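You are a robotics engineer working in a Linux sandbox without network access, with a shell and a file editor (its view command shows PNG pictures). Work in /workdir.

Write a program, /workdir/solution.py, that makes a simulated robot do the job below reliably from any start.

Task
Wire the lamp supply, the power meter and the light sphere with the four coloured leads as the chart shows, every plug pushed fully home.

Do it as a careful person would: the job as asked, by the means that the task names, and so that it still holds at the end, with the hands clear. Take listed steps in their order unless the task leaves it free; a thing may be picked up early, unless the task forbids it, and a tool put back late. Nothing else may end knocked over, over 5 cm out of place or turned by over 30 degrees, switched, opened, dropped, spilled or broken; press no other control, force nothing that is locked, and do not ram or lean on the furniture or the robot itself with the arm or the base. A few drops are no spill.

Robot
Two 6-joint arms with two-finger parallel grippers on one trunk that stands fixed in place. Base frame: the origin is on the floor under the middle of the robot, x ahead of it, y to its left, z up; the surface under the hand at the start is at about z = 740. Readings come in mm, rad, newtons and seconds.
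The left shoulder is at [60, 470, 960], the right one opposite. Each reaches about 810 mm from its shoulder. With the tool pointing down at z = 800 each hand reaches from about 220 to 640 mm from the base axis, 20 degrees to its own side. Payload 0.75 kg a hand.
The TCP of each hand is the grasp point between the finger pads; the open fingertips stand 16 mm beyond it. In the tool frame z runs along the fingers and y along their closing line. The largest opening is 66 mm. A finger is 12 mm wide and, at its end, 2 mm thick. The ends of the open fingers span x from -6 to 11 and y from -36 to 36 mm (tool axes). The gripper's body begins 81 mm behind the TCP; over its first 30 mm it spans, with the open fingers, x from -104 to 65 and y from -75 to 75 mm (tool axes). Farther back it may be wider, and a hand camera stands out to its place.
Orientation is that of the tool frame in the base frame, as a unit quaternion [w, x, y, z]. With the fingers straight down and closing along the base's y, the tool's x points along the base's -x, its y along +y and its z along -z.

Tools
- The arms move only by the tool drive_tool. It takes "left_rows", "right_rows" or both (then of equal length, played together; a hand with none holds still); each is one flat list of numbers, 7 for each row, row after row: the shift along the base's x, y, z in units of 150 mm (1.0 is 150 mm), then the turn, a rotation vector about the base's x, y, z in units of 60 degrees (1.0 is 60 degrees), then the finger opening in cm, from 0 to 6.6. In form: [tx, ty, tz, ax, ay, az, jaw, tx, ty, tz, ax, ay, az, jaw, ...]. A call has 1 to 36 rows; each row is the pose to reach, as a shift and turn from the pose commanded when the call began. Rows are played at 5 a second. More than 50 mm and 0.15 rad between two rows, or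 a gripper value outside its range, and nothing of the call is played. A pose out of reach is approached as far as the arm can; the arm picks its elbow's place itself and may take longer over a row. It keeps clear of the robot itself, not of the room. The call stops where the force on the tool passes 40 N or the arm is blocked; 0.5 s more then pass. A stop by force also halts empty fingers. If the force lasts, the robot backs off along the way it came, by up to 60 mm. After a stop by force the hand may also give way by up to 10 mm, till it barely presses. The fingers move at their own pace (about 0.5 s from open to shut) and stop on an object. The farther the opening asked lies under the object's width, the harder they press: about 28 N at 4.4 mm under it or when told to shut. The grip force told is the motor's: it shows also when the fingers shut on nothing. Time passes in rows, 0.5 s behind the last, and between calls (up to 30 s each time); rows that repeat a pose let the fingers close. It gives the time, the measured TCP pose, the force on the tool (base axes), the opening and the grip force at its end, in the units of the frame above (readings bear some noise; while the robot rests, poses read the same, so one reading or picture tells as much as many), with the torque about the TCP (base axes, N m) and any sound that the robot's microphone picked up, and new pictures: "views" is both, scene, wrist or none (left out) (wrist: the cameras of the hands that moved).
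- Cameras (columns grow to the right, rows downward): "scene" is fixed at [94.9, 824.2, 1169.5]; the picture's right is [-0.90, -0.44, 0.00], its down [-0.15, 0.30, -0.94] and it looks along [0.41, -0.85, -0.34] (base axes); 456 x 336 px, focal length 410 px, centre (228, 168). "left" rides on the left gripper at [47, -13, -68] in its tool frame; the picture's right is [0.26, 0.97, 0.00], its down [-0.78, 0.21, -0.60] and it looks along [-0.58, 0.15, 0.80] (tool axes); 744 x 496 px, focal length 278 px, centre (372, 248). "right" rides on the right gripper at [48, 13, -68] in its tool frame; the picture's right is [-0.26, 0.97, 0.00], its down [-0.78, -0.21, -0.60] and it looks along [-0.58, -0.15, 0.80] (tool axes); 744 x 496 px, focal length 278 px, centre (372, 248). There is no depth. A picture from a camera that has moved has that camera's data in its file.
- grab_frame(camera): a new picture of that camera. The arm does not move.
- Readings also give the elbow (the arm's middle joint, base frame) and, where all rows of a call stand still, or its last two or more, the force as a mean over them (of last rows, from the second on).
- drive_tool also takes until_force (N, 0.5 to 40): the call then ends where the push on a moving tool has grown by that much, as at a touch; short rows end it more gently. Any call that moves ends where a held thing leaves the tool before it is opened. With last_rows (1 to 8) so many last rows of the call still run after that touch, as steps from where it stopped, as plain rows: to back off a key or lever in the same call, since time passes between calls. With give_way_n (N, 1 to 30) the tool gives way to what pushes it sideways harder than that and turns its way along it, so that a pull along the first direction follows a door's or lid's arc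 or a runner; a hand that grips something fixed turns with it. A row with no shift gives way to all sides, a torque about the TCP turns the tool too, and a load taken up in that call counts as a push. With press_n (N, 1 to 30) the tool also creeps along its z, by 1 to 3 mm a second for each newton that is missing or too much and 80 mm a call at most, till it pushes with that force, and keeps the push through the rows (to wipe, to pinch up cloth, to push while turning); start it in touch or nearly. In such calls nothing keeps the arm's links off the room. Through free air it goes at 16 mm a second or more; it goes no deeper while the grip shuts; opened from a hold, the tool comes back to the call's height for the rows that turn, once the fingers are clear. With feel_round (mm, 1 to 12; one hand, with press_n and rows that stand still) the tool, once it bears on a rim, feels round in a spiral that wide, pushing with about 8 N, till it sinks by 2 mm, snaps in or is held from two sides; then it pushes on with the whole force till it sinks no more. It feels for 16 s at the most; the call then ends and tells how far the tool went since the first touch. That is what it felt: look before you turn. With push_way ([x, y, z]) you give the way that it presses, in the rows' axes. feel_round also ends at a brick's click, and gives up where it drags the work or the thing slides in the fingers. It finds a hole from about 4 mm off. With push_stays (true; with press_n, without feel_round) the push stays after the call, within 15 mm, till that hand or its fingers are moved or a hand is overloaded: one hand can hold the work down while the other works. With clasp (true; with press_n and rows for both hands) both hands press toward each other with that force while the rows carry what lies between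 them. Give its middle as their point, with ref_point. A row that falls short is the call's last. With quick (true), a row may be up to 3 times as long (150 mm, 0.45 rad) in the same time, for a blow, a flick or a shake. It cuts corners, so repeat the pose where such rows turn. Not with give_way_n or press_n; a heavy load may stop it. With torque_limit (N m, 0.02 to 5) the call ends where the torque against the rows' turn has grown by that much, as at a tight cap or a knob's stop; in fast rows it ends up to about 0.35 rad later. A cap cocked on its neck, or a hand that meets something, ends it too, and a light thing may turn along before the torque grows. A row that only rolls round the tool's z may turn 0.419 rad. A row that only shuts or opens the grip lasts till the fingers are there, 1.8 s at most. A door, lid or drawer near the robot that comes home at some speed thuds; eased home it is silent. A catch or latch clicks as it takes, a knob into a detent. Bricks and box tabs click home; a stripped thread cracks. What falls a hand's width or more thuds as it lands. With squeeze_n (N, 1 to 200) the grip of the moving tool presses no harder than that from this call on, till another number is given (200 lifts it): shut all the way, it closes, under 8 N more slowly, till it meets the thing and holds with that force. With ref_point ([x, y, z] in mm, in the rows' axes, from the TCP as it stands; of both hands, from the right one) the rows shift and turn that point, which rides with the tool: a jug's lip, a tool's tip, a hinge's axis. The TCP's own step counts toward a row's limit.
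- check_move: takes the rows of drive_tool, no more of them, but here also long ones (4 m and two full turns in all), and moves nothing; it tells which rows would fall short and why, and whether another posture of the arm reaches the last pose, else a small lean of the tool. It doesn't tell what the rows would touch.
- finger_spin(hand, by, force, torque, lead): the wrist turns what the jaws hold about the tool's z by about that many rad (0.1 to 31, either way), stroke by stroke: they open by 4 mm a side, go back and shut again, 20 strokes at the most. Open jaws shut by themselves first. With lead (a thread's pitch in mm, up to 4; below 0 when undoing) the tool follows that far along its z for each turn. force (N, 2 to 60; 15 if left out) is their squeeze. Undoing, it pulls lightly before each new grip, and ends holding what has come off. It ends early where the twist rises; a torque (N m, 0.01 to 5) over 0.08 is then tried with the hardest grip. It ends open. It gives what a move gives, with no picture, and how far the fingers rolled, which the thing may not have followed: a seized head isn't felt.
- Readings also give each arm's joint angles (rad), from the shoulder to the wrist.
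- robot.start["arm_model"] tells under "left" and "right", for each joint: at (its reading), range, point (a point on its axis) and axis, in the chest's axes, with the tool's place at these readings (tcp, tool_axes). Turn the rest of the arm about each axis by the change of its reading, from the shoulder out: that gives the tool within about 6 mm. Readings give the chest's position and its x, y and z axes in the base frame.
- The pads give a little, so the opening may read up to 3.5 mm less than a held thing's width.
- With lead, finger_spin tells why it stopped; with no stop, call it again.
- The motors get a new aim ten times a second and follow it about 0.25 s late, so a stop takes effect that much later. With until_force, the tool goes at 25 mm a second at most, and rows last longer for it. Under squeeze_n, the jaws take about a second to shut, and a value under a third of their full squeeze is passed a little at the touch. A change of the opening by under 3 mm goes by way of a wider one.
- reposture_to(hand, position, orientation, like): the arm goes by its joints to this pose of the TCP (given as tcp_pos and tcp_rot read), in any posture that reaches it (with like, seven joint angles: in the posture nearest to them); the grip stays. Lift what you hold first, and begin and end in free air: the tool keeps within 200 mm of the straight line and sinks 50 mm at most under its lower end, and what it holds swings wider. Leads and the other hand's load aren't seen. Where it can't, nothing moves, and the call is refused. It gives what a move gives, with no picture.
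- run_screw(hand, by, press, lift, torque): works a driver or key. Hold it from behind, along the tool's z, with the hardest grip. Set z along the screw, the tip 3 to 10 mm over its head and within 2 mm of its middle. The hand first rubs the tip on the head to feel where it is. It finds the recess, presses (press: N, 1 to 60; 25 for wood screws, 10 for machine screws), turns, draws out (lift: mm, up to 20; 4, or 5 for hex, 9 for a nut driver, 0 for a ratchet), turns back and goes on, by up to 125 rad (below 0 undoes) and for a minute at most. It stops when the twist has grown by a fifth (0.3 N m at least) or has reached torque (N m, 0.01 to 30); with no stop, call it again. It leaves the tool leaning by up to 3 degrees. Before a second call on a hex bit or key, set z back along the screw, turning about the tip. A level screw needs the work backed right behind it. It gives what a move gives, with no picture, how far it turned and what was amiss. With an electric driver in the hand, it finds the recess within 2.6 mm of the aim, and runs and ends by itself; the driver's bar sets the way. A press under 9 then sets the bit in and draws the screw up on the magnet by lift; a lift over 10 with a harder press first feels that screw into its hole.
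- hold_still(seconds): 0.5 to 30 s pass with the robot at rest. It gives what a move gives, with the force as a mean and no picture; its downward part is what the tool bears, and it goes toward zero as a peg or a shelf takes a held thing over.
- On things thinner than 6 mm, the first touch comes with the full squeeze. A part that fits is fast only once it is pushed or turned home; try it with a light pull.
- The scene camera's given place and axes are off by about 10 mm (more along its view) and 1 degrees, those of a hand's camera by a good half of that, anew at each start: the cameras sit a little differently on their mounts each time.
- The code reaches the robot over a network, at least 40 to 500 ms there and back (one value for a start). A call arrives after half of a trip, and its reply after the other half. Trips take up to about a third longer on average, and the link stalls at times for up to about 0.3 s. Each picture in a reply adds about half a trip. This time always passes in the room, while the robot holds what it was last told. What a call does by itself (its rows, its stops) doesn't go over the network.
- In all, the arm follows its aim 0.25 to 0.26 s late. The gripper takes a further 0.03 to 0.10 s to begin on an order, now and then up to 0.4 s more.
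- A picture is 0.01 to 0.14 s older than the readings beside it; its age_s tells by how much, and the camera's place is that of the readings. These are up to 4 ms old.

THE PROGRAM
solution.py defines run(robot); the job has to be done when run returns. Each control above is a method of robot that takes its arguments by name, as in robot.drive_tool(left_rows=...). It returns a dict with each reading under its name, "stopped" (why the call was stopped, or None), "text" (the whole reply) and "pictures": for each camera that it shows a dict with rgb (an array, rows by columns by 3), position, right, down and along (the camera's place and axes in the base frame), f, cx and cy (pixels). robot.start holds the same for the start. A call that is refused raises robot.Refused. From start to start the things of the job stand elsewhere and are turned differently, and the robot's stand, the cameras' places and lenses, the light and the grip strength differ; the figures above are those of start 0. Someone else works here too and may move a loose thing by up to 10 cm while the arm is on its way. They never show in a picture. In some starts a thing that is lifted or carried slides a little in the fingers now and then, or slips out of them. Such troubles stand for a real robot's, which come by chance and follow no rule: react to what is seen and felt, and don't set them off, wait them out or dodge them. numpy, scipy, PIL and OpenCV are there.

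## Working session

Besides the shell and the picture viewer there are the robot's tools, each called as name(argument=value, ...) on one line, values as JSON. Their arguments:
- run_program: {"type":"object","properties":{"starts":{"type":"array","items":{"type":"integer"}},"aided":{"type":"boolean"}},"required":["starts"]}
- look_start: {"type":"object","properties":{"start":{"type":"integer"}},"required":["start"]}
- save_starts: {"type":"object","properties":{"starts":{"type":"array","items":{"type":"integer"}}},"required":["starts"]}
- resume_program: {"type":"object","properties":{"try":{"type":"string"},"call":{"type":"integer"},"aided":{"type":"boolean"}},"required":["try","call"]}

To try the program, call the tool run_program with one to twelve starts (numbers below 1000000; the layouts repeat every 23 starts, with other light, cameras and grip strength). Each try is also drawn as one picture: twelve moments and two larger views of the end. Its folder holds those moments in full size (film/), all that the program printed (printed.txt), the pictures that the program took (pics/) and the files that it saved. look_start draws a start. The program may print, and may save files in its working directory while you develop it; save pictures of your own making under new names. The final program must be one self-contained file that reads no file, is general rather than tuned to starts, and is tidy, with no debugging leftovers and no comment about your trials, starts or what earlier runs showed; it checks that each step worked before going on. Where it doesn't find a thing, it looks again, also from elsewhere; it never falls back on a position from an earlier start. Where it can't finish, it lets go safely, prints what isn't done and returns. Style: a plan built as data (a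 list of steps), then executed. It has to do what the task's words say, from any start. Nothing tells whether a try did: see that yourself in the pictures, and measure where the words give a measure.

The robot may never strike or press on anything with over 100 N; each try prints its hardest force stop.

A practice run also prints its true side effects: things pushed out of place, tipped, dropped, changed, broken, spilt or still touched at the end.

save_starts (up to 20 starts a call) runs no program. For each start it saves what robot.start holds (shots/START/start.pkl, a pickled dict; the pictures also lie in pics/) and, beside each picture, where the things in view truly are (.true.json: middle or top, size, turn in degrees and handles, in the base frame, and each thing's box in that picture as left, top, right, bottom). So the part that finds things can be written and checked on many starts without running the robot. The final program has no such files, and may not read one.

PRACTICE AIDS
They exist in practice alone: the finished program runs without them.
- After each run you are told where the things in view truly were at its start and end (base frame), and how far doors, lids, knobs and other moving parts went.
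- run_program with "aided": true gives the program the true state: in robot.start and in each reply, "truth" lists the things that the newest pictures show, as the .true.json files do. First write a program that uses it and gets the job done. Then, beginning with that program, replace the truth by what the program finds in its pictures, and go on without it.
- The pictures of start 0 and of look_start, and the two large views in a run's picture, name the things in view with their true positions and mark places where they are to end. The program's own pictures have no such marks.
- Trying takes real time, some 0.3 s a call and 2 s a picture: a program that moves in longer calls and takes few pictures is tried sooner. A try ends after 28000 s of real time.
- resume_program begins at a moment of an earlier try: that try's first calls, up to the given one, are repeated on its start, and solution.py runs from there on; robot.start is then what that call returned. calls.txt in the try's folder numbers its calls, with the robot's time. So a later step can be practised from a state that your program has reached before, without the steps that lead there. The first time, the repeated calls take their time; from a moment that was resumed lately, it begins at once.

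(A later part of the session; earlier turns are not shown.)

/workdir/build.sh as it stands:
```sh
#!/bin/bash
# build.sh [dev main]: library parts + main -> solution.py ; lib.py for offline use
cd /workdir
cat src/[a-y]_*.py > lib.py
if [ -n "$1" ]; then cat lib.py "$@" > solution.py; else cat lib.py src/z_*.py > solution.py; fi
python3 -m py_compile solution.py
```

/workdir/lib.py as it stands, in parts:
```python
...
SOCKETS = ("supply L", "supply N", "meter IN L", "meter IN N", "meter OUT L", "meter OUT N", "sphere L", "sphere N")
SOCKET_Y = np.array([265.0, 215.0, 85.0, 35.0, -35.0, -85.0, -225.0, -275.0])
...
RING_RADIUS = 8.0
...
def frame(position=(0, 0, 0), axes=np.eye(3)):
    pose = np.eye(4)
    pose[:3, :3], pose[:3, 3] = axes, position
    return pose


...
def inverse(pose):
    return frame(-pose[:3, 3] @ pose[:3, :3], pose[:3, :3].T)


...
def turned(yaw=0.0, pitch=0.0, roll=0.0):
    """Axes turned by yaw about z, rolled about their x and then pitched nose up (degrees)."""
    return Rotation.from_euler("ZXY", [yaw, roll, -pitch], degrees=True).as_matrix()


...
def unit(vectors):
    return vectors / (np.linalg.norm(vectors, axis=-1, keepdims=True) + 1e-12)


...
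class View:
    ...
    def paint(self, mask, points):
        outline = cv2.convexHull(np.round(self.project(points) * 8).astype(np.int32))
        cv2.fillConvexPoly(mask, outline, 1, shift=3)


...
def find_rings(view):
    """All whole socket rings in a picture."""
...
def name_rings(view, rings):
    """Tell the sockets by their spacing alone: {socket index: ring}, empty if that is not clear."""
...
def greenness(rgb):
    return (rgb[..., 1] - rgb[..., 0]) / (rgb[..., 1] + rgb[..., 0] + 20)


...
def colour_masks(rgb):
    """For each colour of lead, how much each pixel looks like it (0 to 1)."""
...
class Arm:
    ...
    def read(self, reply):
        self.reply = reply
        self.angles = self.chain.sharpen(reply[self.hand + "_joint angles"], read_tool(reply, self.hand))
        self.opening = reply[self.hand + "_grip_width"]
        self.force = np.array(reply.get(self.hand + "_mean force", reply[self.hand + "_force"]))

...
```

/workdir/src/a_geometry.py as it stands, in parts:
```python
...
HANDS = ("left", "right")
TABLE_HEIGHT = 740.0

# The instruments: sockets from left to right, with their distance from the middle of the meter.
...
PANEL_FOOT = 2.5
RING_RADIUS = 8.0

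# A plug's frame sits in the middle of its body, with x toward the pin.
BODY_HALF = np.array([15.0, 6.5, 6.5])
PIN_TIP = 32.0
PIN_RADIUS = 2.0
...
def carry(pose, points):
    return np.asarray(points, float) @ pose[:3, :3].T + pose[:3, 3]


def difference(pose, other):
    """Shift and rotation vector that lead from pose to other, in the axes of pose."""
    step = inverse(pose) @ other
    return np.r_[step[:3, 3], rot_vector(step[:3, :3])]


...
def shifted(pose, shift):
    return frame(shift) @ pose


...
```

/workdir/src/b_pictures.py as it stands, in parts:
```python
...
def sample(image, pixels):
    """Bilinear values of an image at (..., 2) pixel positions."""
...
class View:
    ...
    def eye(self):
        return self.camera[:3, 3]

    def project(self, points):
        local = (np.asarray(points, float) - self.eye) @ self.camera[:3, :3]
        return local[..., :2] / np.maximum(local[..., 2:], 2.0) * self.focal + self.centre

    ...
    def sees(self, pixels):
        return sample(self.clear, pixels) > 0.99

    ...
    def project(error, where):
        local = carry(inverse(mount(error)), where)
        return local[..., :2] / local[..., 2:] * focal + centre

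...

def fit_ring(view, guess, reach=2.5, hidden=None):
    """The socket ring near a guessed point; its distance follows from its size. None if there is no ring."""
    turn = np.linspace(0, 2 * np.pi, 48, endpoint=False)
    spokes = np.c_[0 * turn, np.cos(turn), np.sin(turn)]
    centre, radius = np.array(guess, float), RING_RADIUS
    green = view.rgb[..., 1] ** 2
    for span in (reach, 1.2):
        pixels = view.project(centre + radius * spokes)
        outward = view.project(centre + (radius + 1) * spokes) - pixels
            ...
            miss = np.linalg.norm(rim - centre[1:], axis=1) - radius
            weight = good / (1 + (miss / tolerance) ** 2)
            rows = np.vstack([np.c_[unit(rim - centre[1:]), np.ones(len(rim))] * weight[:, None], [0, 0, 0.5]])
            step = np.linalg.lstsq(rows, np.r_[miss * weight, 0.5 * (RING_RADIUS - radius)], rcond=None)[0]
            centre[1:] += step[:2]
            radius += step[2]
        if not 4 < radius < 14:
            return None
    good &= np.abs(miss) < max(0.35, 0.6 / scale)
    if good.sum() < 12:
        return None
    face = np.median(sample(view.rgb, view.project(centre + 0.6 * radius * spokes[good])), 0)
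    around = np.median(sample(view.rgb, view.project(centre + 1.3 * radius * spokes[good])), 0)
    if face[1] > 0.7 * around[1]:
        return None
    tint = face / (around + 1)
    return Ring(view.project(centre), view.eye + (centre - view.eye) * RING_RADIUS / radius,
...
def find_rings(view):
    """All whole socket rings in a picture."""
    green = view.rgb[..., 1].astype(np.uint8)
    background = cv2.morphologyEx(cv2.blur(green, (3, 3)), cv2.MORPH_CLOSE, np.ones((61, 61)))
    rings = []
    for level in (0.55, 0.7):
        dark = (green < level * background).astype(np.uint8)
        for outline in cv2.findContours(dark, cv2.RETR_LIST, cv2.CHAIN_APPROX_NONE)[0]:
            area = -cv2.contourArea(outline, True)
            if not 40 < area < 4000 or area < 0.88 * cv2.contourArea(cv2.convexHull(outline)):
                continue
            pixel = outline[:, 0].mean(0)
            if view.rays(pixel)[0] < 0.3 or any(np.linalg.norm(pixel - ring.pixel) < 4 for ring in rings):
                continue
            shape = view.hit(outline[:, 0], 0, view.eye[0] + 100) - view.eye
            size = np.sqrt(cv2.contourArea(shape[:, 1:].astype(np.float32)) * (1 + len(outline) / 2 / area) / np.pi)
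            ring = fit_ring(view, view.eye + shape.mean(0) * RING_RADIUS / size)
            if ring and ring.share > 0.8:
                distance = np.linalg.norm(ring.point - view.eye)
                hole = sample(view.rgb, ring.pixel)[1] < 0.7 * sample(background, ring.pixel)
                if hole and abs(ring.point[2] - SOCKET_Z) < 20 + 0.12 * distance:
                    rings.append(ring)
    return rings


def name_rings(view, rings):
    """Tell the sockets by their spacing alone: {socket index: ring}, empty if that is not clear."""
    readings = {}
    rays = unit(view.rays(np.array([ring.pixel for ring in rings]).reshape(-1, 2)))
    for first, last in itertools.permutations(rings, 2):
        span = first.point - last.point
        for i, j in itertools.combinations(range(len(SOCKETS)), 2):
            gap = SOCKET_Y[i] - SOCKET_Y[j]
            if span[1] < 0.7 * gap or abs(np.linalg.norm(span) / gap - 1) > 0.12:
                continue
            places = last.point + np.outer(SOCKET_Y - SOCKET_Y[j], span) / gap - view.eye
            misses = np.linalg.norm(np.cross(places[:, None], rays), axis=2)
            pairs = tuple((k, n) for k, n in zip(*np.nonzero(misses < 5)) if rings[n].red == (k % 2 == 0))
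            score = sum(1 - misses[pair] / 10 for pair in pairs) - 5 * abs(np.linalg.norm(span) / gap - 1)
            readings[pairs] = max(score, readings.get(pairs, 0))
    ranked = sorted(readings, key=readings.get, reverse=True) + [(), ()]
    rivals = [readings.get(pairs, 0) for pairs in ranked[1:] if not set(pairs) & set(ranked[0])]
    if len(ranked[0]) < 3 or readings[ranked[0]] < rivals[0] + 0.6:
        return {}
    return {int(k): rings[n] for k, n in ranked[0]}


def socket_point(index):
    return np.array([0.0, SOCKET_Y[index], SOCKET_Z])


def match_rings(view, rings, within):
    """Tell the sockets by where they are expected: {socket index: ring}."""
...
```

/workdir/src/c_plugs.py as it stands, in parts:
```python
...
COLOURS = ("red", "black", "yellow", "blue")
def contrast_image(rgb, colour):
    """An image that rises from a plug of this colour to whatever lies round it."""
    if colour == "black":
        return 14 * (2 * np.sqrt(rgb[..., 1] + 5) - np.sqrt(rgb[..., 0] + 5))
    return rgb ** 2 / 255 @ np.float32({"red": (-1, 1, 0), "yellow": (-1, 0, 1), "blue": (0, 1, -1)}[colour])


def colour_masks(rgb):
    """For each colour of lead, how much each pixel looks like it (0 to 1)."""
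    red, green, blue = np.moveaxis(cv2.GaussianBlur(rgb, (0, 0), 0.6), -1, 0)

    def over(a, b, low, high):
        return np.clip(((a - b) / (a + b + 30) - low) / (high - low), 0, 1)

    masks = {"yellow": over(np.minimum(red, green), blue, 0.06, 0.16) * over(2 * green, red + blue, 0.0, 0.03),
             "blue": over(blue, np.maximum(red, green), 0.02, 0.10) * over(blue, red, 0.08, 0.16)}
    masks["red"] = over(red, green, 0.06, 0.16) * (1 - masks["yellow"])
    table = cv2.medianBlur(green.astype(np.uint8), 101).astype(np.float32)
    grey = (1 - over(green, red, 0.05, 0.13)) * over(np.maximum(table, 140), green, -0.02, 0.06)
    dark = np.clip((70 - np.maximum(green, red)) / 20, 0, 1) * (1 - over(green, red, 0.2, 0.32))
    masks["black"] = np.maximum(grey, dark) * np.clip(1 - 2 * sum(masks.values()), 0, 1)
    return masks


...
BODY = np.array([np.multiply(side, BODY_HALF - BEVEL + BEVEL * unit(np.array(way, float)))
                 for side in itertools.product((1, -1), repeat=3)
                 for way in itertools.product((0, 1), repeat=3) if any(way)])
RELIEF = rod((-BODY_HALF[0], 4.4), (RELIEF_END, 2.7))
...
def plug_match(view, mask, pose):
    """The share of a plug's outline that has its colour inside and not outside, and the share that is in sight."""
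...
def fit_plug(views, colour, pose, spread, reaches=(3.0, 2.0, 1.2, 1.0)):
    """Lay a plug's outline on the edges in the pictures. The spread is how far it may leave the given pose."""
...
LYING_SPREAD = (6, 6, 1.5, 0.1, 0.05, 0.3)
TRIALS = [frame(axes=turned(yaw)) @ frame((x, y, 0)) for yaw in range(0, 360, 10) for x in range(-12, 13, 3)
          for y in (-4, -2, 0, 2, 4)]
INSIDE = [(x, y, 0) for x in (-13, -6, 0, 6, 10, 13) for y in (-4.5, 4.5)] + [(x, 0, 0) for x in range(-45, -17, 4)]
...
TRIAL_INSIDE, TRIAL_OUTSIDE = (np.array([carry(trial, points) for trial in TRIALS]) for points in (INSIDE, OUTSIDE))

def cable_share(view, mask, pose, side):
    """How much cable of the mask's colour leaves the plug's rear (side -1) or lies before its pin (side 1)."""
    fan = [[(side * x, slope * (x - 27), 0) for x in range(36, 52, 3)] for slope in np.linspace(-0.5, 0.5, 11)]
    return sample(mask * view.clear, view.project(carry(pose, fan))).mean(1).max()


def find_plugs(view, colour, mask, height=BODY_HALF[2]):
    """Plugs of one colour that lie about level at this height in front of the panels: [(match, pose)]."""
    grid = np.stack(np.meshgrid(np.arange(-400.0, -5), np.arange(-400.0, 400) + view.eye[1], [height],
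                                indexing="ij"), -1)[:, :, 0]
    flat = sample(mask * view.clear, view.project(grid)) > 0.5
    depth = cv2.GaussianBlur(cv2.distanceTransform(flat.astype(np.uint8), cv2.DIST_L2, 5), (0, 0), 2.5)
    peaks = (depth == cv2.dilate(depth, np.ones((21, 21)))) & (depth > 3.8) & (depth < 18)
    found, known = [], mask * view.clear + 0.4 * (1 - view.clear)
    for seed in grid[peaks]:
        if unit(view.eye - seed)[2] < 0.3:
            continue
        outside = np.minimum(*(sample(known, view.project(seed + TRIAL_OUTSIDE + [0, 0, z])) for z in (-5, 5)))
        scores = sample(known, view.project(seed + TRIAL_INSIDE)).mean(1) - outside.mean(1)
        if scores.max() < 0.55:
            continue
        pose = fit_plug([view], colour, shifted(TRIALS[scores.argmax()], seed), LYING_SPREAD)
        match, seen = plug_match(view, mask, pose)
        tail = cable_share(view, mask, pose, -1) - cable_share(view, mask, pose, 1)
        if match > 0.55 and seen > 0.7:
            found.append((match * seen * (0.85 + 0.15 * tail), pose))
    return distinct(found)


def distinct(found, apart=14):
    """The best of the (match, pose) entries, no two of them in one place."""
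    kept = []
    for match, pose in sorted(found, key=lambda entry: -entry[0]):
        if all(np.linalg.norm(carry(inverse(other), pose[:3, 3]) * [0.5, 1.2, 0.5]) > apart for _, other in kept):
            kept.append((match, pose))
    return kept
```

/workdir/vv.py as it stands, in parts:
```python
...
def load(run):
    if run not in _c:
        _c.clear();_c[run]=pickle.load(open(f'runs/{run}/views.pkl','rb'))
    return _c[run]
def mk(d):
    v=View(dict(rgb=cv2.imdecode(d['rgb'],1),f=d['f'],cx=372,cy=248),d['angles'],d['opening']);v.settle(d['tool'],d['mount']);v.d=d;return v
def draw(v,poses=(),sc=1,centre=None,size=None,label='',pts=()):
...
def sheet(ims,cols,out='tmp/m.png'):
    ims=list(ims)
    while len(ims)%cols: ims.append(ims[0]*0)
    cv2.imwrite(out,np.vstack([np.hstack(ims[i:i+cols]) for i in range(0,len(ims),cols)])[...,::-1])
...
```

```bash
cd /workdir; for d in runs/008_*; do echo $d $(grep -v '^ *$' $d/printed.txt | sed 's/left cal//;s/right cal//;s/, //g;s/  */ /g' | cut -c1-150 | tr '\n' ' '); done
```

```text
runs/008_start23 [012345] 0.24 [023] 0.22 [012] 0.29 [01] 0.29 [0134] 0.37 [234] 0.37 BASE left [-501.9 0.3 -738.8] [ 19.7 3.7 0.3 48.9 -31.8 29.2] GRIP 24.9 0.0 [234567] 0.21 [01457] 0.25 [567] 0.25 [267] 0.26 [34567] 0.25 [345] 0.25 BASE right [-516.9 1.5 -741.3] [ 19.2 1.3 -2.9 -63.7 -13.8 26.5] GRIP 23.9 0.0
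runs/008_start24 [12345] 0.24 [234] 0.33 [012] 0.34 [012] 0.32 [01] 0.32 [234] 0.32 BASE left [-555. -49.5 -739.7] [-3.8 -2.2 -0.3 4.2 5.1 80.8] GRIP 18.9 0.0 [] None Traceback (most recent call last): File "solution.py"line 809in run survey(a) ~~~~~~^^^ File "solution.py"line 798in survey if k==0 and not m: raise Trouble('no rings') ^^^^^^^^^^^^^^^^^^^^^^^^^ <run_path>.Trouble: no rings
runs/008_start25 [012345] 0.2 [23] 0.27 [012] 0.26 [01] 0.26 [01] 0.27 [234] 0.26 BASE left [-456.4 -50.6 -739. ] [ 8.5 3.7 0.1 10.8 -21.6 -68.7] GRIP 25.9 0.0 [234567] 0.17 [457] 0.2 [567] 0.19 [67] 0.2 [3467] 0.2 [345] 0.2 BASE right [-465. -49.8 -739.3] [ 19.8 3.8 1.7 -53.8 -15.4 5.5] GRIP 25.7 0.0
runs/008_start27 [012345] 0.17 [23] 0.2 [012] 0.2 [01] 0.2 [01] 0.2 [234] 0.21 BASE left [-509.2 51.3 -739.6] [ -1.8 -2.4 -0.9 19.3 -25.8 -5.6] GRIP 20.2 0.0 [1234567] 0.14 [457] 0.25 [567] 0.28 [567] 0.27 [67] 0.26 [345] 0.26 BASE right [-506.9 50.5 -739.8] [ 5.3 -2.1 -0.2 -1.2 -7.9 10.2] GRIP 19.5 0.0
runs/008_start28 [] None Traceback (most recent call last): File "solution.py"line 809in run survey(a) ~~~~~~^^^ File "solution.py"line 798in survey if k==0 and not m: raise Trouble('no rings') ^^^^^^^^^^^^^^^^^^^^^^^^^ <run_path>.Trouble: no rings
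runs/008_start29 [01234] 0.19 [023] 0.21 [012] 0.21 [01] 0.22 [01] 0.22 [234] 0.22 BASE left [-498.4 100. -739.1] [20.7 0.3 -1.6 54.2 -4.5 7.1] GRIP 22.0 0.0 [01234567] 0.25 [345] 0.26 [567] 0.25 [567] 0.25 [67] 0.24 [345] 0.24 BASE right [-514.6 100.9 -738.2] [ 27.1 4.4 1.8 -81.5 8.4 -25.5] GRIP 21.9 0.0
runs/008_start30 [012345] 0.43 [23] 0.4 [012] 0.38 [012] 0.36 [01] 0.35 [234] 0.34 BASE left [-502.7 -51.4 -738. ] [ -16.7 2.8 -0.4 -37. 49.9 -103.8] GRIP 24.4 0.0 [234567] 0.35 [3457] 0.3 [567] 0.29 [567] 0.29 [67] 0.28 [345] 0.3 BASE right [-502.7 -51.7 -741.3] [-10.3 -2.3 -1.1 28.6 -9.6 0.1] GRIP 24.1 0.0
runs/008_start31 [12345] 0.18 [0234] 0.33 [012] 0.32 [012] 0.37 [014] 0.35 [234] 0.33 BASE left [-546.9 -50.1 -740.2] [ 8.6 -2.2 -3.9 23.2 30.5 58.9] GRIP 16.7 0.0 [] None Traceback (most recent call last): File "solution.py"line 809in run survey(a) ~~~~~~^^^ File "solution.py"line 798in survey if k==0 and not m: raise Trouble('no rings') ^^^^^^^^^^^^^^^^^^^^^^^^^ <run_path>.Trouble: no rings
runs/008_start32 [12345] 0.19 [23] 0.18 [012] 0.2 [01] 0.22 [014] 0.22 [234] 0.23 BASE left [-505.9 -50.4 -738.5] [ 6.1 5. -2.6 14.8 -13. 54.1] GRIP 16.1 0.0 [234567] 0.13 [45] 0.17 [567] 0.17 [567] 0.2 [67] 0.2 [345] 0.22 BASE right [-508.6 -48.1 -739. ] [ 4.6 5.3 -0.1 -33.1 1.8 20.6] GRIP 16.3 0.0
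runs/008_start34 [0123] 0.17 [23] 0.2 [01] 0.19 [01] 0.2 [01] 0.19 [234] 0.2 BASE left [-495.6 100.7 -739.4] [11.9 -1.1 1.9 30.7 13.8 30.3] GRIP 24.1 0.0 [1234567] 0.18 [45] 0.3 [567] 0.38 [67] 0.36 [67] 0.38 [345] 0.39 BASE right [-502.7 98.1 -740. ] [ 6.3 -5. 5.2 11.2 14. 21.6] GRIP 25.6 0.0
runs/008_start39 [012345] 0.15 [023] 0.18 [012] 0.2 [012] 0.21 [014] 0.21 [234] 0.22 BASE left [-452.9 -0.8 -739.9] [ 1.7 1.1 -2.4 -2.6 14.1 -18.1] GRIP 24.9 0.0 [234567] 0.13 [457] 0.16 [567] 0.16 [67] 0.16 [67] 0.17 [345] 0.17 BASE right [-454. -0. -739.5] [ -5.9 1.4 1.8 13.8 -12.6 -11.4] GRIP 26.4 0.0
runs/008_start42 [0123456] 0.18 [23] 0.22 [012] 0.23 [01] 0.23 [01] 0.24 [234] 0.25 BASE left [-566.7 47.8 -739.6] [-11.3 3.7 -0.5 -53.5 -28.5 23.8] GRIP 15.9 0.0 [2456] 0.35 [345] 0.37 [67] 0.38 [567] 0.36 [67] 0.34 [2345] 0.33 BASE right [-557.3 49.9 -742.7] [ -3.3 -3.9 -3. 14.7 -13. 89.6] GRIP 15.5 0.0
```

```bash
cd /workdir && cat > t_first.py <<'EOF'
from vv import *
ims=[]
for r in('24','28','31'):
    d=load('008_start'+r)[-1];v=mk(d);R=find_rings(v)
    print(r,d['mount'][:3,3],[(x.point.round(),bool(x.red)) for x in R],sorted(name_rings(v,R)))
    ims.append(draw(v,pts=[x.pixel+[0,k] for x in R for k in range(8,16)],label=r))
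ims.append(draw(mk(load('008_start42')[5])))
sheet(ims,2)
EOF
python3 t_first.py
```

```text
24 [ 46.9  12.  -68.3] [(array([  77., -194.,   68.]), False), (array([  72., -143.,   64.]), True), (array([34., 40., 55.]), True)] []
28 [ 48.2 -12.8 -67. ] [(array([-38., 240.,  55.]), True), (array([-44., 188.,  56.]), False), (array([-64.,  57.,  60.]), True)] []
31 [ 46.9  12.6 -68.6] [(array([  54., -237.,   39.]), False), (array([  59., -187.,   39.]), True)] []
```

View /workdir/tmp/m.png

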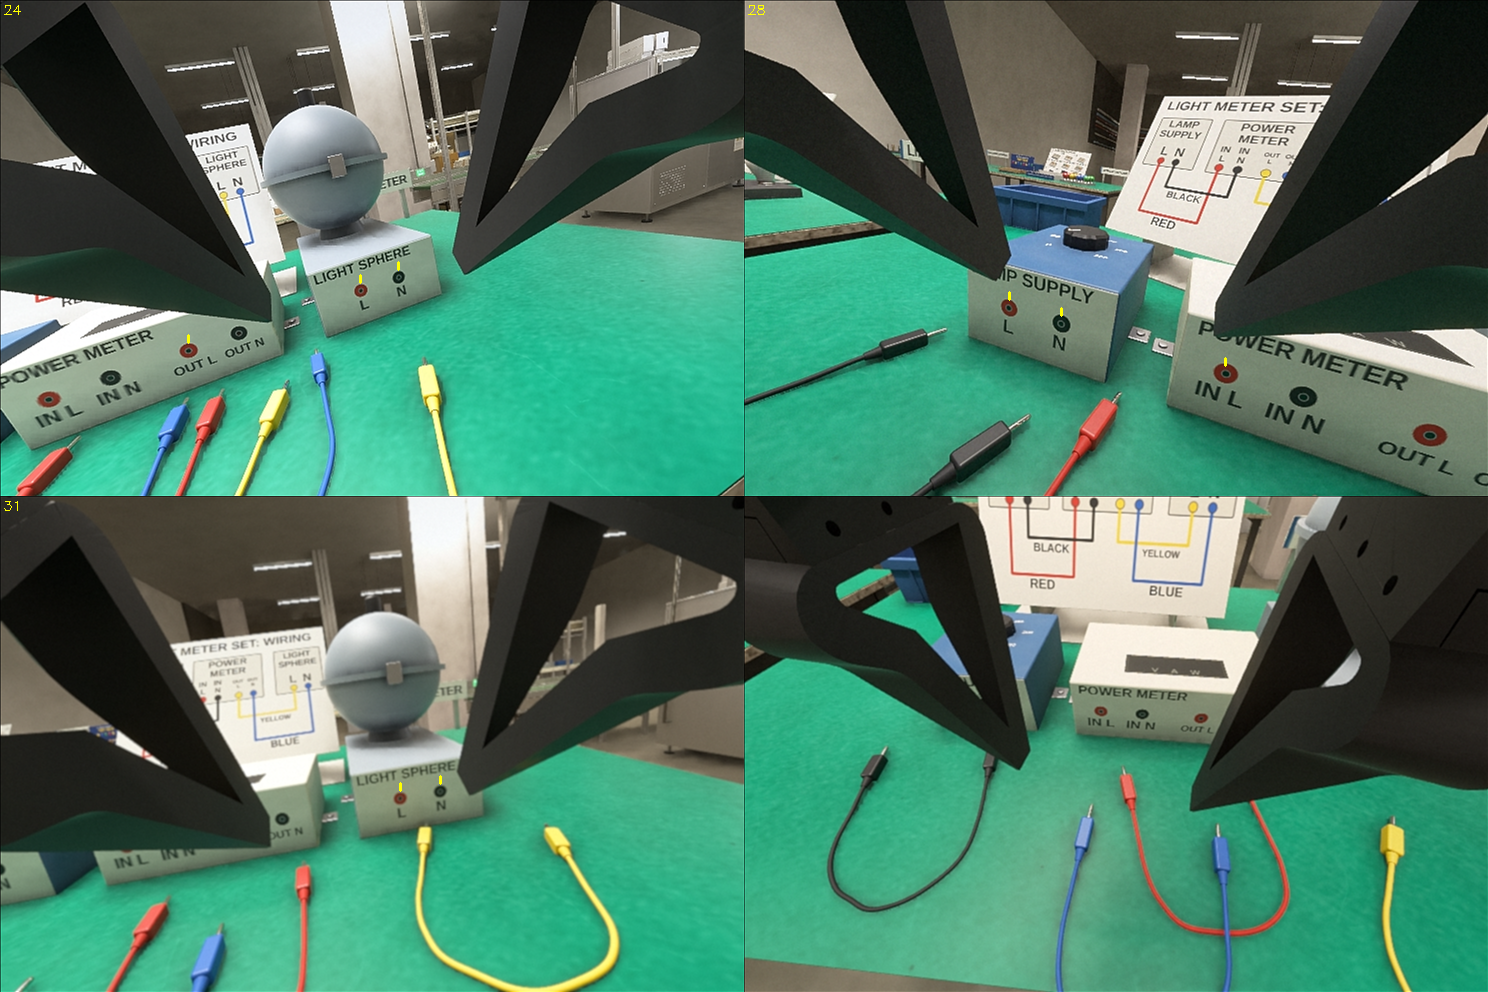

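```bash
cd /workdir && python3 - <<'EOF'
import re
s=open('src/b_pictures.py').read()
s=s.replace("def fit_ring(view, guess, reach=2.5, hidden=None):","def fit_ring(view, guess, reach=2.5, hidden=None, roundness=0.35):")
s=s.replace("good &= np.abs(miss) < max(0.35, 0.6 / scale)","good &= np.abs(miss) < max(roundness, 0.6 / scale)")
s=s.replace("ring = fit_ring(view, view.eye + shape.mean(0) * RING_RADIUS / size)","ring = fit_ring(view, view.eye + shape.mean(0) * RING_RADIUS / size, roundness=1.0)")
open('src/b_pictures.py','w').write(s)
EOF
./build.sh devhead.py devpick.py dev4.py; python3 t_first.py; cat > t_all.py <<'EOF'
from vv import *
import glob
ims=[]
for r in sorted(glob.glob('runs/008_*')):
    D=load(r[5:])
    if len(D)>4: ims.append(draw(mk(D[4]),sc=0.52,label=r))
sheet(ims,4)
EOF
python3 t_all.py
```

```text
24 [ 46.9  12.  -68.3] [(array([  77., -194.,   68.]), False), (array([  72., -143.,   64.]), True), (array([34., 40., 55.]), True), (array([ 22., 104.,  51.]), False), (array([ 15., 150.,  48.]), True)] []
28 [ 48.2 -12.8 -67. ] [(array([-38., 240.,  55.]), True), (array([-44., 188.,  56.]), False), (array([-64.,  57.,  60.]), True), (array([-71.,   8.,  62.]), False), (array([-80., -57.,  64.]), True)] [0, 1, 2, 3, 4]
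31 [ 46.9  12.6 -68.6] [(array([  54., -237.,   39.]), False), (array([  59., -187.,   39.]), True)] []
```

View /workdir/tmp/m.png

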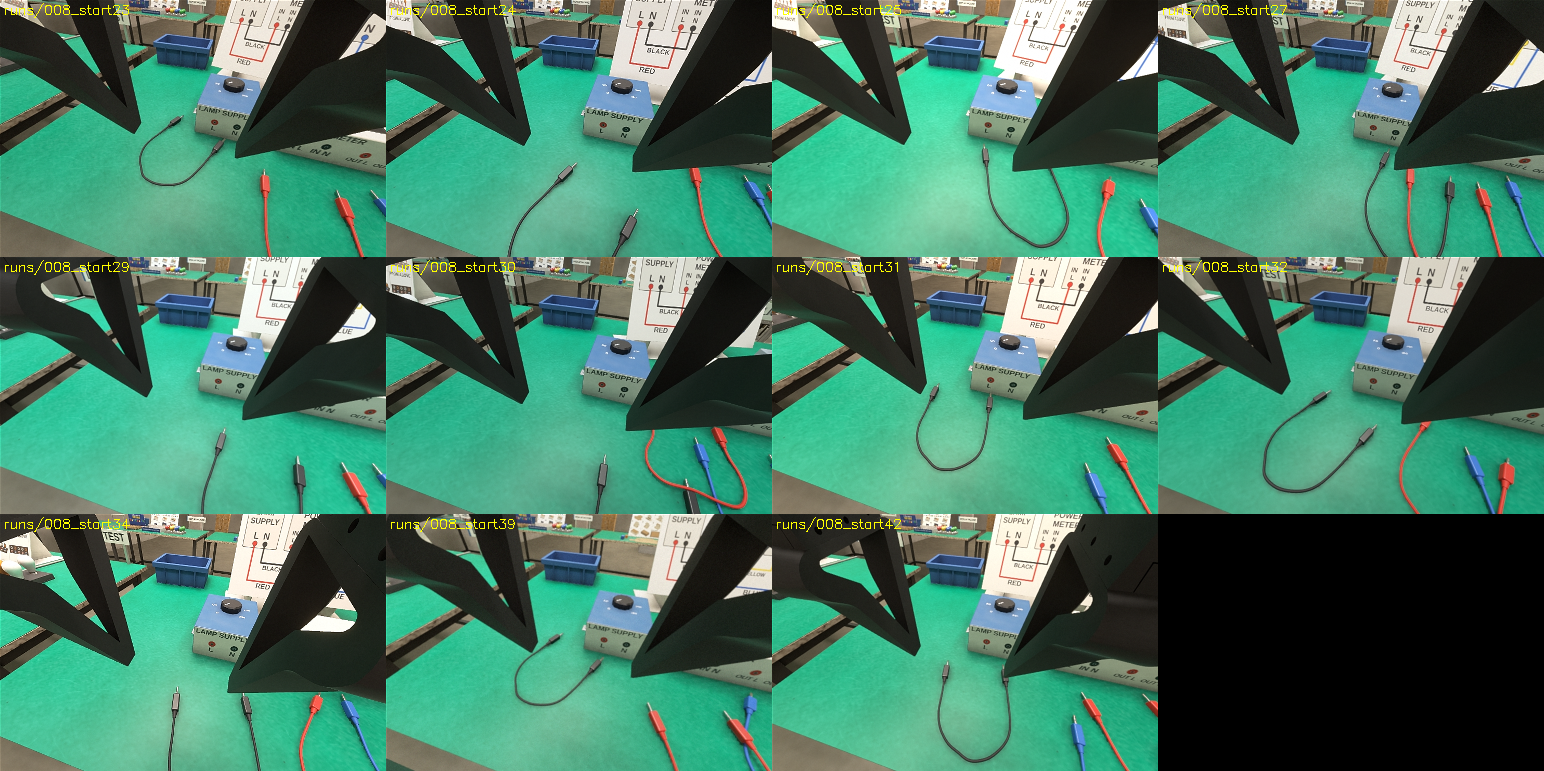

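```bash
cd /workdir && python3 - <<'EOF'
s=open('src/b_pictures.py').read()
a=s.index("def name_rings");b=s.index("def socket_point")
s=s[:a]+'''def row_misfit(view, rings, indices):
    """How badly these rings fit these sockets of a straight row that may stand anywhere."""
    rows, wanted = [], []
    for ring, index in zip(rings, indices):
        ray = ring.point - view.eye
        along = np.outer(unit(ray), unit(ray))
        weight = ((np.eye(3) - along) / 0.001 + along / 0.08) / np.linalg.norm(ray)
        rows.append(np.hstack([weight, weight * SOCKET_Y[index]]))
        wanted.append(weight @ ray)
    line, misfit = np.linalg.lstsq(np.vstack(rows), np.concatenate(wanted), rcond=None)[:2]
    return misfit.sum() + ((np.linalg.norm(line[3:]) - 1) / 0.06) ** 2


def name_rings(view, rings):
    """Tell the sockets by their spacing alone: {socket index: ring}, empty if that is not clear."""
    rings = sorted(rings, key=lambda ring: -np.arctan2(*(ring.point - view.eye)[1::-1]))
    for count in range(min(len(rings), len(SOCKETS)), 3, -1):
        readings = [(row_misfit(view, some, indices), dict(zip(indices, some)))
                    for some in itertools.combinations(rings, count)
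                    for indices in itertools.combinations(range(len(SOCKETS)), count)
                    if all(ring.red == (index % 2 == 0) for ring, index in zip(some, indices))]
        readings = sorted(readings, key=lambda reading: reading[0]) + [(np.inf, {})] * 2
        if readings[0][0] < 5 * count and readings[1][0] > readings[0][0] + 8:
            return readings[0][1]
    return {}


'''+s[b:]
open('src/b_pictures.py','w').write(s)
EOF
./build.sh devhead.py devpick.py dev4.py; python3 t_first.py | sed 's/.*)\]//'; cat > t_all.py <<'EOF'
from vv import *
import glob
for r in sorted(glob.glob('runs/008_*')):
    D=load(r[5:]);out=[]
    for d in D:
        if d['tag']=='cal':
            v=mk(d);R=find_rings(v);n=name_rings(v,R);m=match_rings(v,R,10)
            if len(m)>=4 or n: out.append('ok%.0f'%row_misfit(v,n.values(),n) if sorted(n)==sorted(m) else (sorted(n),sorted(m)))
    print(r,*out)
D=load('008_start39');V=[mk(d) for d in D if d['tag']=='cal']
def ortho(P,V):
    S=np.array([np.where((v.sees(v.project(P))&(((P-v.eye)@v.camera[:3,2])>20))[...,None],sample(v.rgb,v.project(P)),np.nan) for v in V])
    return np.nan_to_num(np.nanmedian(S,0)).astype(np.uint8).copy()
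y=np.arange(390,-390,-.5);z=np.arange(110,-10,-.5)
F=ortho(np.stack(np.broadcast_arrays(1.,y[None],z[:,None]),-1),V)
for k in range(-380,390,10): cv2.line(F,((390-k)*2,225),((390-k)*2,232+(k%50==0)*8),(255,255,255))
y=np.arange(780,-780,-1.);x=np.arange(250,-400,-1.)
T=ortho(np.stack(np.broadcast_arrays(x[:,None],y[None],0.),-1),V)
for k in range(-700,800,100):
    for j in range(-400,300,100): cv2.circle(T,(780-k,250-j),2,(255,0,255),-1)
cv2.imwrite('tmp/m.png',np.vstack([F,T])[...,::-1])
EOF
python3 -W ignore t_all.py
```

```text
 [2, 3, 4, 6, 7]
 [0, 1, 2, 3, 4]
 []
runs/008_start23 ok0 ok0 ok0 ok0 ok0
runs/008_start24 ok0 ([2, 3, 4, 6, 7], [])
runs/008_start25 ok0 ok0 ok0
runs/008_start27 ok0 ok0
runs/008_start28 ([0, 1, 2, 3, 4], [])
runs/008_start29 ok0 ok0
runs/008_start30 ok0 ok0
runs/008_start31 ok0 ok0
runs/008_start32 ok0 ok0
runs/008_start34 ok0 ok0
runs/008_start39 ok0 ok0
runs/008_start42 ok0 ok0 ok0
```

View /workdir/tmp/m.png

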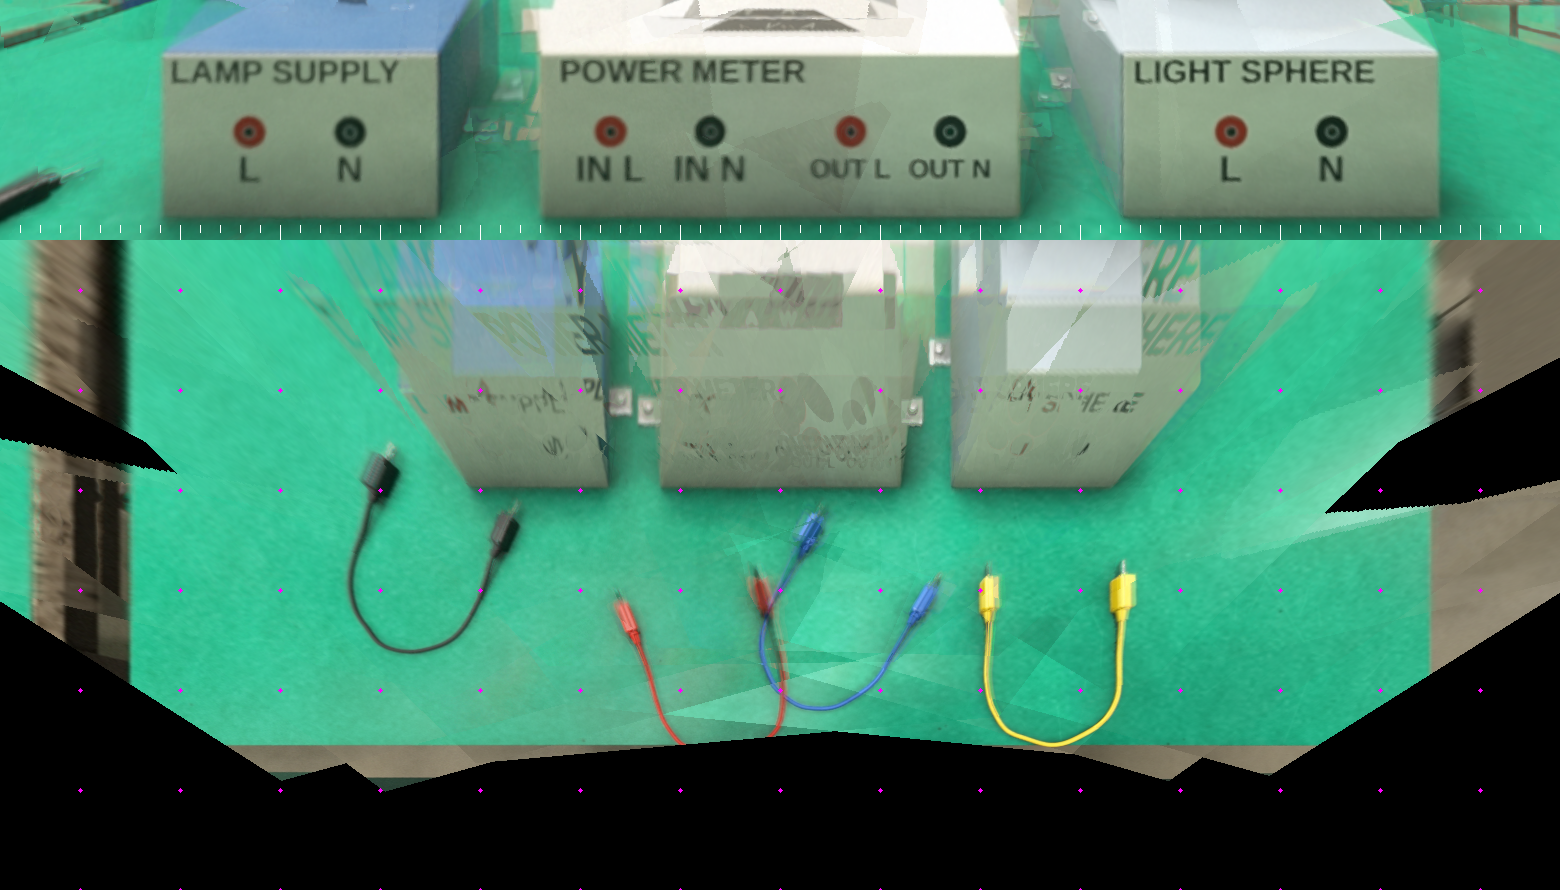

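```bash
cd /workdir
cat > tset.py <<'EOF'
from vv import *
import glob
def origin(D):
    for d in D[::-1]:
        if d['hand']=='left':
            b=inverse(d['base']);c=np.array([60,470,0.]);p=c+d['base'][:3,:3]@(b[:3,3]-c)
            return np.array([round((p[0]-5)/50)*50+5.5,round(p[1]/50)*50,740])
def truth(D,only=None):
    T=[];o=origin(D)
    for d in (D if only is None else [only]):
        for t in d['truth']:
            if 'plug' in t['name']:
                p=frame(t['centre']-o,turned(t['yaw']+90))@frame((-2.5,0,0))
                if all(np.linalg.norm((p-q)[:3,3])>8 for c,q in T): T.append((t['name'].split()[0],p))
    return T
RUNS=[r[5:] for r in sorted(glob.glob('runs/008_*')) if not r.endswith('28')]
def views(r):
    D=load(r)
    if D[-1]['tag']=='cal': D=D[:-1]
    return D
EOF
cat > t_all.py <<'EOF'
from tset import *
ims=[]
for r in RUNS[:9]:
    D=views(r);T=truth(D)
    for d in D:
        if d['tag']=='hover black plug':
            v=mk(d);p=min([p for c,p in T if c=='black'],key=lambda p:np.linalg.norm((p-v.tool)[:3,3]));c=v.project(p[:3,3])
            ims.append(draw(v,[],1.5,c,(128,230),r[-2:]))
            rgb=v.rgb
            v.rgb=np.repeat(np.clip(100+400*greenness(cv2.GaussianBlur(rgb,(0,0),.6)),0,255)[...,None],3,2);ims.append(draw(v,[],1.5,c,(128,230)))
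            v.rgb=np.repeat(colour_masks(rgb)['black'][...,None]*255,3,2);ims.append(draw(v,[],1.5,c,(128,230)))
sheet(ims[:48],12)
EOF
python3 t_all.py
```

```text
(no output)
```

View /workdir/tmp/m.png

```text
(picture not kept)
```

```bash
cd /workdir && python3 - <<'EOF'
s=open('src/a_geometry.py').read()
s=s.replace("RING_RADIUS = 8.0\n","""RING_RADIUS = 8.0
CASES = np.array([[(0, 171, 0), (180, 309, 84)], [(0, -120, 0), (160, 120, 84)], [(0, -329, 0), (275, -171, 84)],
                  [(45, 213, 0), (120, 267, 104)]], float)
SPHERE_CENTRE, SPHERE_RADIUS = np.array([142.0, -250.0, 200.0]), 104.0
""")
s=s.replace("TABLE_HEIGHT = 740.0\n","TABLE_HEIGHT = 740.0\n")
open('src/a_geometry.py','w').write(s)
s=open('src/c_plugs.py').read()
a=s.index("    table = cv2.medianBlur");b=s.index("    return masks")
s=s[:a]+'''    level = cv2.GaussianBlur(contrast_image(rgb, "black"), (0, 0), 0.7)
    around = cv2.blur(cv2.morphologyEx(cv2.blur(level, (5, 5)), cv2.MORPH_CLOSE, np.ones((61, 61))), (9, 9))
    darker = 1 - level / np.maximum(around, 150) + 0.12 * (1 - over(green, red, 0.03, 0.12))
    coloured = cv2.dilate(sum(masks.values()), np.ones((3, 3)))
    masks["black"] = np.clip((darker - 0.2) / 0.14, 0, 1) * np.clip(1 - 2 * coloured, 0, 1)
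'''+s[b:]
a=s.index("def cable_share");b=s.index("def distinct")
s=s[:a]+'''def cable_share(view, mask, pose, side):
    """How much cable of the mask's colour leaves the plug's rear (side -1) or lies before its pin (side 1)."""
    fan = [[(side * x, slope * (x - 27), 0) for x in range(36, 52, 3)] for slope in np.linspace(-0.5, 0.5, 11)]
    return sample(mask, view.project(carry(pose, fan))).mean(1).max()


def table_in_sight(view):
    """1 where neither a finger nor an instrument hides the table."""
    covered = np.zeros(view.clear.shape, np.uint8)
    for low, high in CASES:
        corners = np.array(list(itertools.product(*np.linspace(low, high, 6).T)))
        corners = corners[(corners - view.eye) @ view.camera[:3, 2] > 10]
        if len(corners):
            view.paint(covered, corners)
    return view.clear * (1 - covered)


def find_plugs(view, colour, mask):
    """Plugs of one colour that lie on the table: [(match, pose)]."""
    grid = np.stack(np.meshgrid(np.arange(-380.0, 120), np.arange(-400.0, 400) + view.eye[1], [BODY_HALF[2]],
                                indexing="ij"), -1)[:, :, 0]
    sight = table_in_sight(view)
    known = mask * sight + 0.3 * (1 - sight)
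    flat = sample(known, view.project(grid)) > 0.5
    depth = cv2.GaussianBlur(cv2.distanceTransform(flat.astype(np.uint8), cv2.DIST_L2, 5), (0, 0), 2.5)
    peaks = (depth == cv2.dilate(depth, np.ones((15, 15)))) & (depth > 3.8) & (depth < 18)
    found = []
    for seed in grid[peaks]:
        if unit(view.eye - seed)[2] < 0.35:
            continue
        outside = np.minimum(*(sample(known, view.project(seed + TRIAL_OUTSIDE + [0, 0, z])) for z in (-5, 5)))
        scores = sample(known, view.project(seed + TRIAL_INSIDE)).mean(1) - outside.mean(1)
        backward = TRIALS[:, :3, 0] @ TRIALS[scores.argmax(), :3, 0] < 0
        for best in (scores.argmax(), (scores * backward).argmax()):
            if scores[best] > max(0.55, scores.max() - 0.2):
                pose = fit_plug([view], colour, shifted(TRIALS[best], seed), LYING_SPREAD)
                match, seen = plug_match(view, known, pose)
                tail = cable_share(view, known, pose, -1) - cable_share(view, known, pose, 1)
                if match > 0.55 and seen > 0.7:
                    found.append((match * seen * (0.8 + 0.2 * tail), pose))
    return distinct(found)


'''+s[b:]
s=s.replace("""TRIALS = [frame(axes=turned(yaw)) @ frame((x, y, 0)) for yaw in range(0, 360, 10) for x in range(-12, 13, 3)
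          for y in (-4, -2, 0, 2, 4)]""","""TRIALS = np.array([frame(axes=turned(yaw)) @ frame((x, y, 0)) for yaw in range(0, 360, 10)
                   for x in range(-12, 13, 3) for y in (-4, -2, 0, 2, 4)])""")
open('src/c_plugs.py','w').write(s)
EOF
./build.sh devhead.py devpick.py dev4.py; cat > t_plug.py <<'EOF'
from tset import *
import time
from multiprocessing import Pool
cv2.setNumThreads(1)
CS=sys.argv[1:] or COLOURS
def one(r):
    D=views(r);T=truth(D);E=[];bad=[];RR=[]
    for k,d in enumerate(D):
        v=mk(d);M=colour_masks(v.rgb)
        for c in CS:
            F=find_plugs(v,c,M[c])
            for q,p in F:
                x=min([x for cc,x in T if cc==c],key=lambda x:np.linalg.norm((p-x)[:3,3]));e=difference(x,p)*[1,1,1,57,57,57]
                if np.linalg.norm(e[:3])>10 or np.linalg.norm(e[4:])>15: bad.append(('F',c,q,draw(v,[p],1.3,v.project(p[:3,3]),(190,190),f'{r[-2:]}/{k} {c} {q:.2f}')))
                else:
                    E.append((c,d['tag'][:5]=='hover' and np.linalg.norm((p-v.tool)[:3,3])<60,np.r_[e,q*10]))
            for cc,x in T:
                if cc==c and v.sees(v.project(carry(x,np.r_[BODY,RELIEF]*1.2))).all() and unit(v.eye-x[:3,3])[2]>0.45 and abs(x[1,3]-v.eye[1])<380 and not any(np.linalg.norm((p-x)[:3,3])<10 for q,p in F): bad.append(('M',c,0,draw(v,[],1.3,v.project(x[:3,3]),(190,190),f'{r[-2:]}/{k} MISS {c}')))
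    return E,bad
if __name__=='__main__':
    t0=time.time();R=Pool(2).map(one,RUNS);E=sum([r[0] for r in R],[]);B=sum([r[1] for r in R],[])
    for c in CS:
        for near in(False,True):
            A=np.array([e for cc,n,e in E if cc==c and n==near]);print(c,near,len(A),A.mean(0),A.std(0),np.percentile(A[:,6],[0,5]))
        print('   false',sorted(round(float(b[2]),2) for b in B if b[0]=='F' and b[1]==c),'miss',sum(b[0]=='M' and b[1]==c for b in B))
    sheet([b[3] for b in B][:40],8);print(time.time()-t0)
EOF
python3 t_plug.py
```

```text
red False 162 [ 0.6  0.  -0.1  0.1  0.2 -0.3  8.9] [2.1 1.3 0.8 4.3 1.6 2.3 1.5] [4.  5.8]
red True 20 [ 3.2  0.4 -1.3  1.8 -0.6 -0.1  8.4] [3.2 0.9 1.9 5.4 1.6 0.6 1.2] [5.3 6.6]
   false [0.41, 0.41, 0.44, 0.49, 0.57, 0.65] miss 2
black False 154 [-0.3  0.3  0.2 -0.4 -0.6  0.   8.3] [2.2 1.1 0.8 6.  0.9 1.9 1.1] [4.5 6.5]
black True 21 [ 2.1  0.5 -1.3  4.8 -1.6  0.1  7.6] [2.1 0.6 1.1 2.9 2.2 0.7 0.9] [5.5 5.7]
   false [0.4, 0.41, 0.43, 0.43, 0.45, 0.47, 0.47, 0.47, 0.48, 0.48, 0.49, 0.49, 0.49, 0.5, 0.5, 0.51, 0.51, 0.52, 0.52, 0.53, 0.53, 0.53, 0.54, 0.56, 0.56, 0.57, 0.57, 0.57, 0.58, 0.59, 0.59, 0.61, 0.61, 0.62, 0.64, 0.69, 0.74] miss 1
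yellow False 100 [ 0.8 -0.9 -0.   1.5 -0.2  0.2  8.8] [1.2 1.3 0.7 5.5 1.1 2.5 1.2] [5.5 6.2]
yellow True 18 [ 2.6  0.2  0.1 -1.9 -0.4  0.2  7.9] [2.6 0.8 1.4 2.8 2.1 0.6 1.6] [5.6 5.7]
   false [0.43, 0.45, 0.48, 0.57, 0.58, 0.6] miss 1
blue False 152 [ 1.  -0.3 -0.3  0.3  0.4 -0.1  8.9] [2.  1.5 0.8 5.  1.7 2.2 1.3] [4.8 6. ]
blue True 18 [ 2.3  0.2 -0.8 -1.4 -1.1 -0.1  8.5] [2.7 0.7 1.3 6.8 1.8 1.  1.4] [5.3 5.8]
   false [0.4, 0.44, 0.46, 0.47, 0.51, 0.57, 0.57, 0.62] miss 5
17.42295241355896
```

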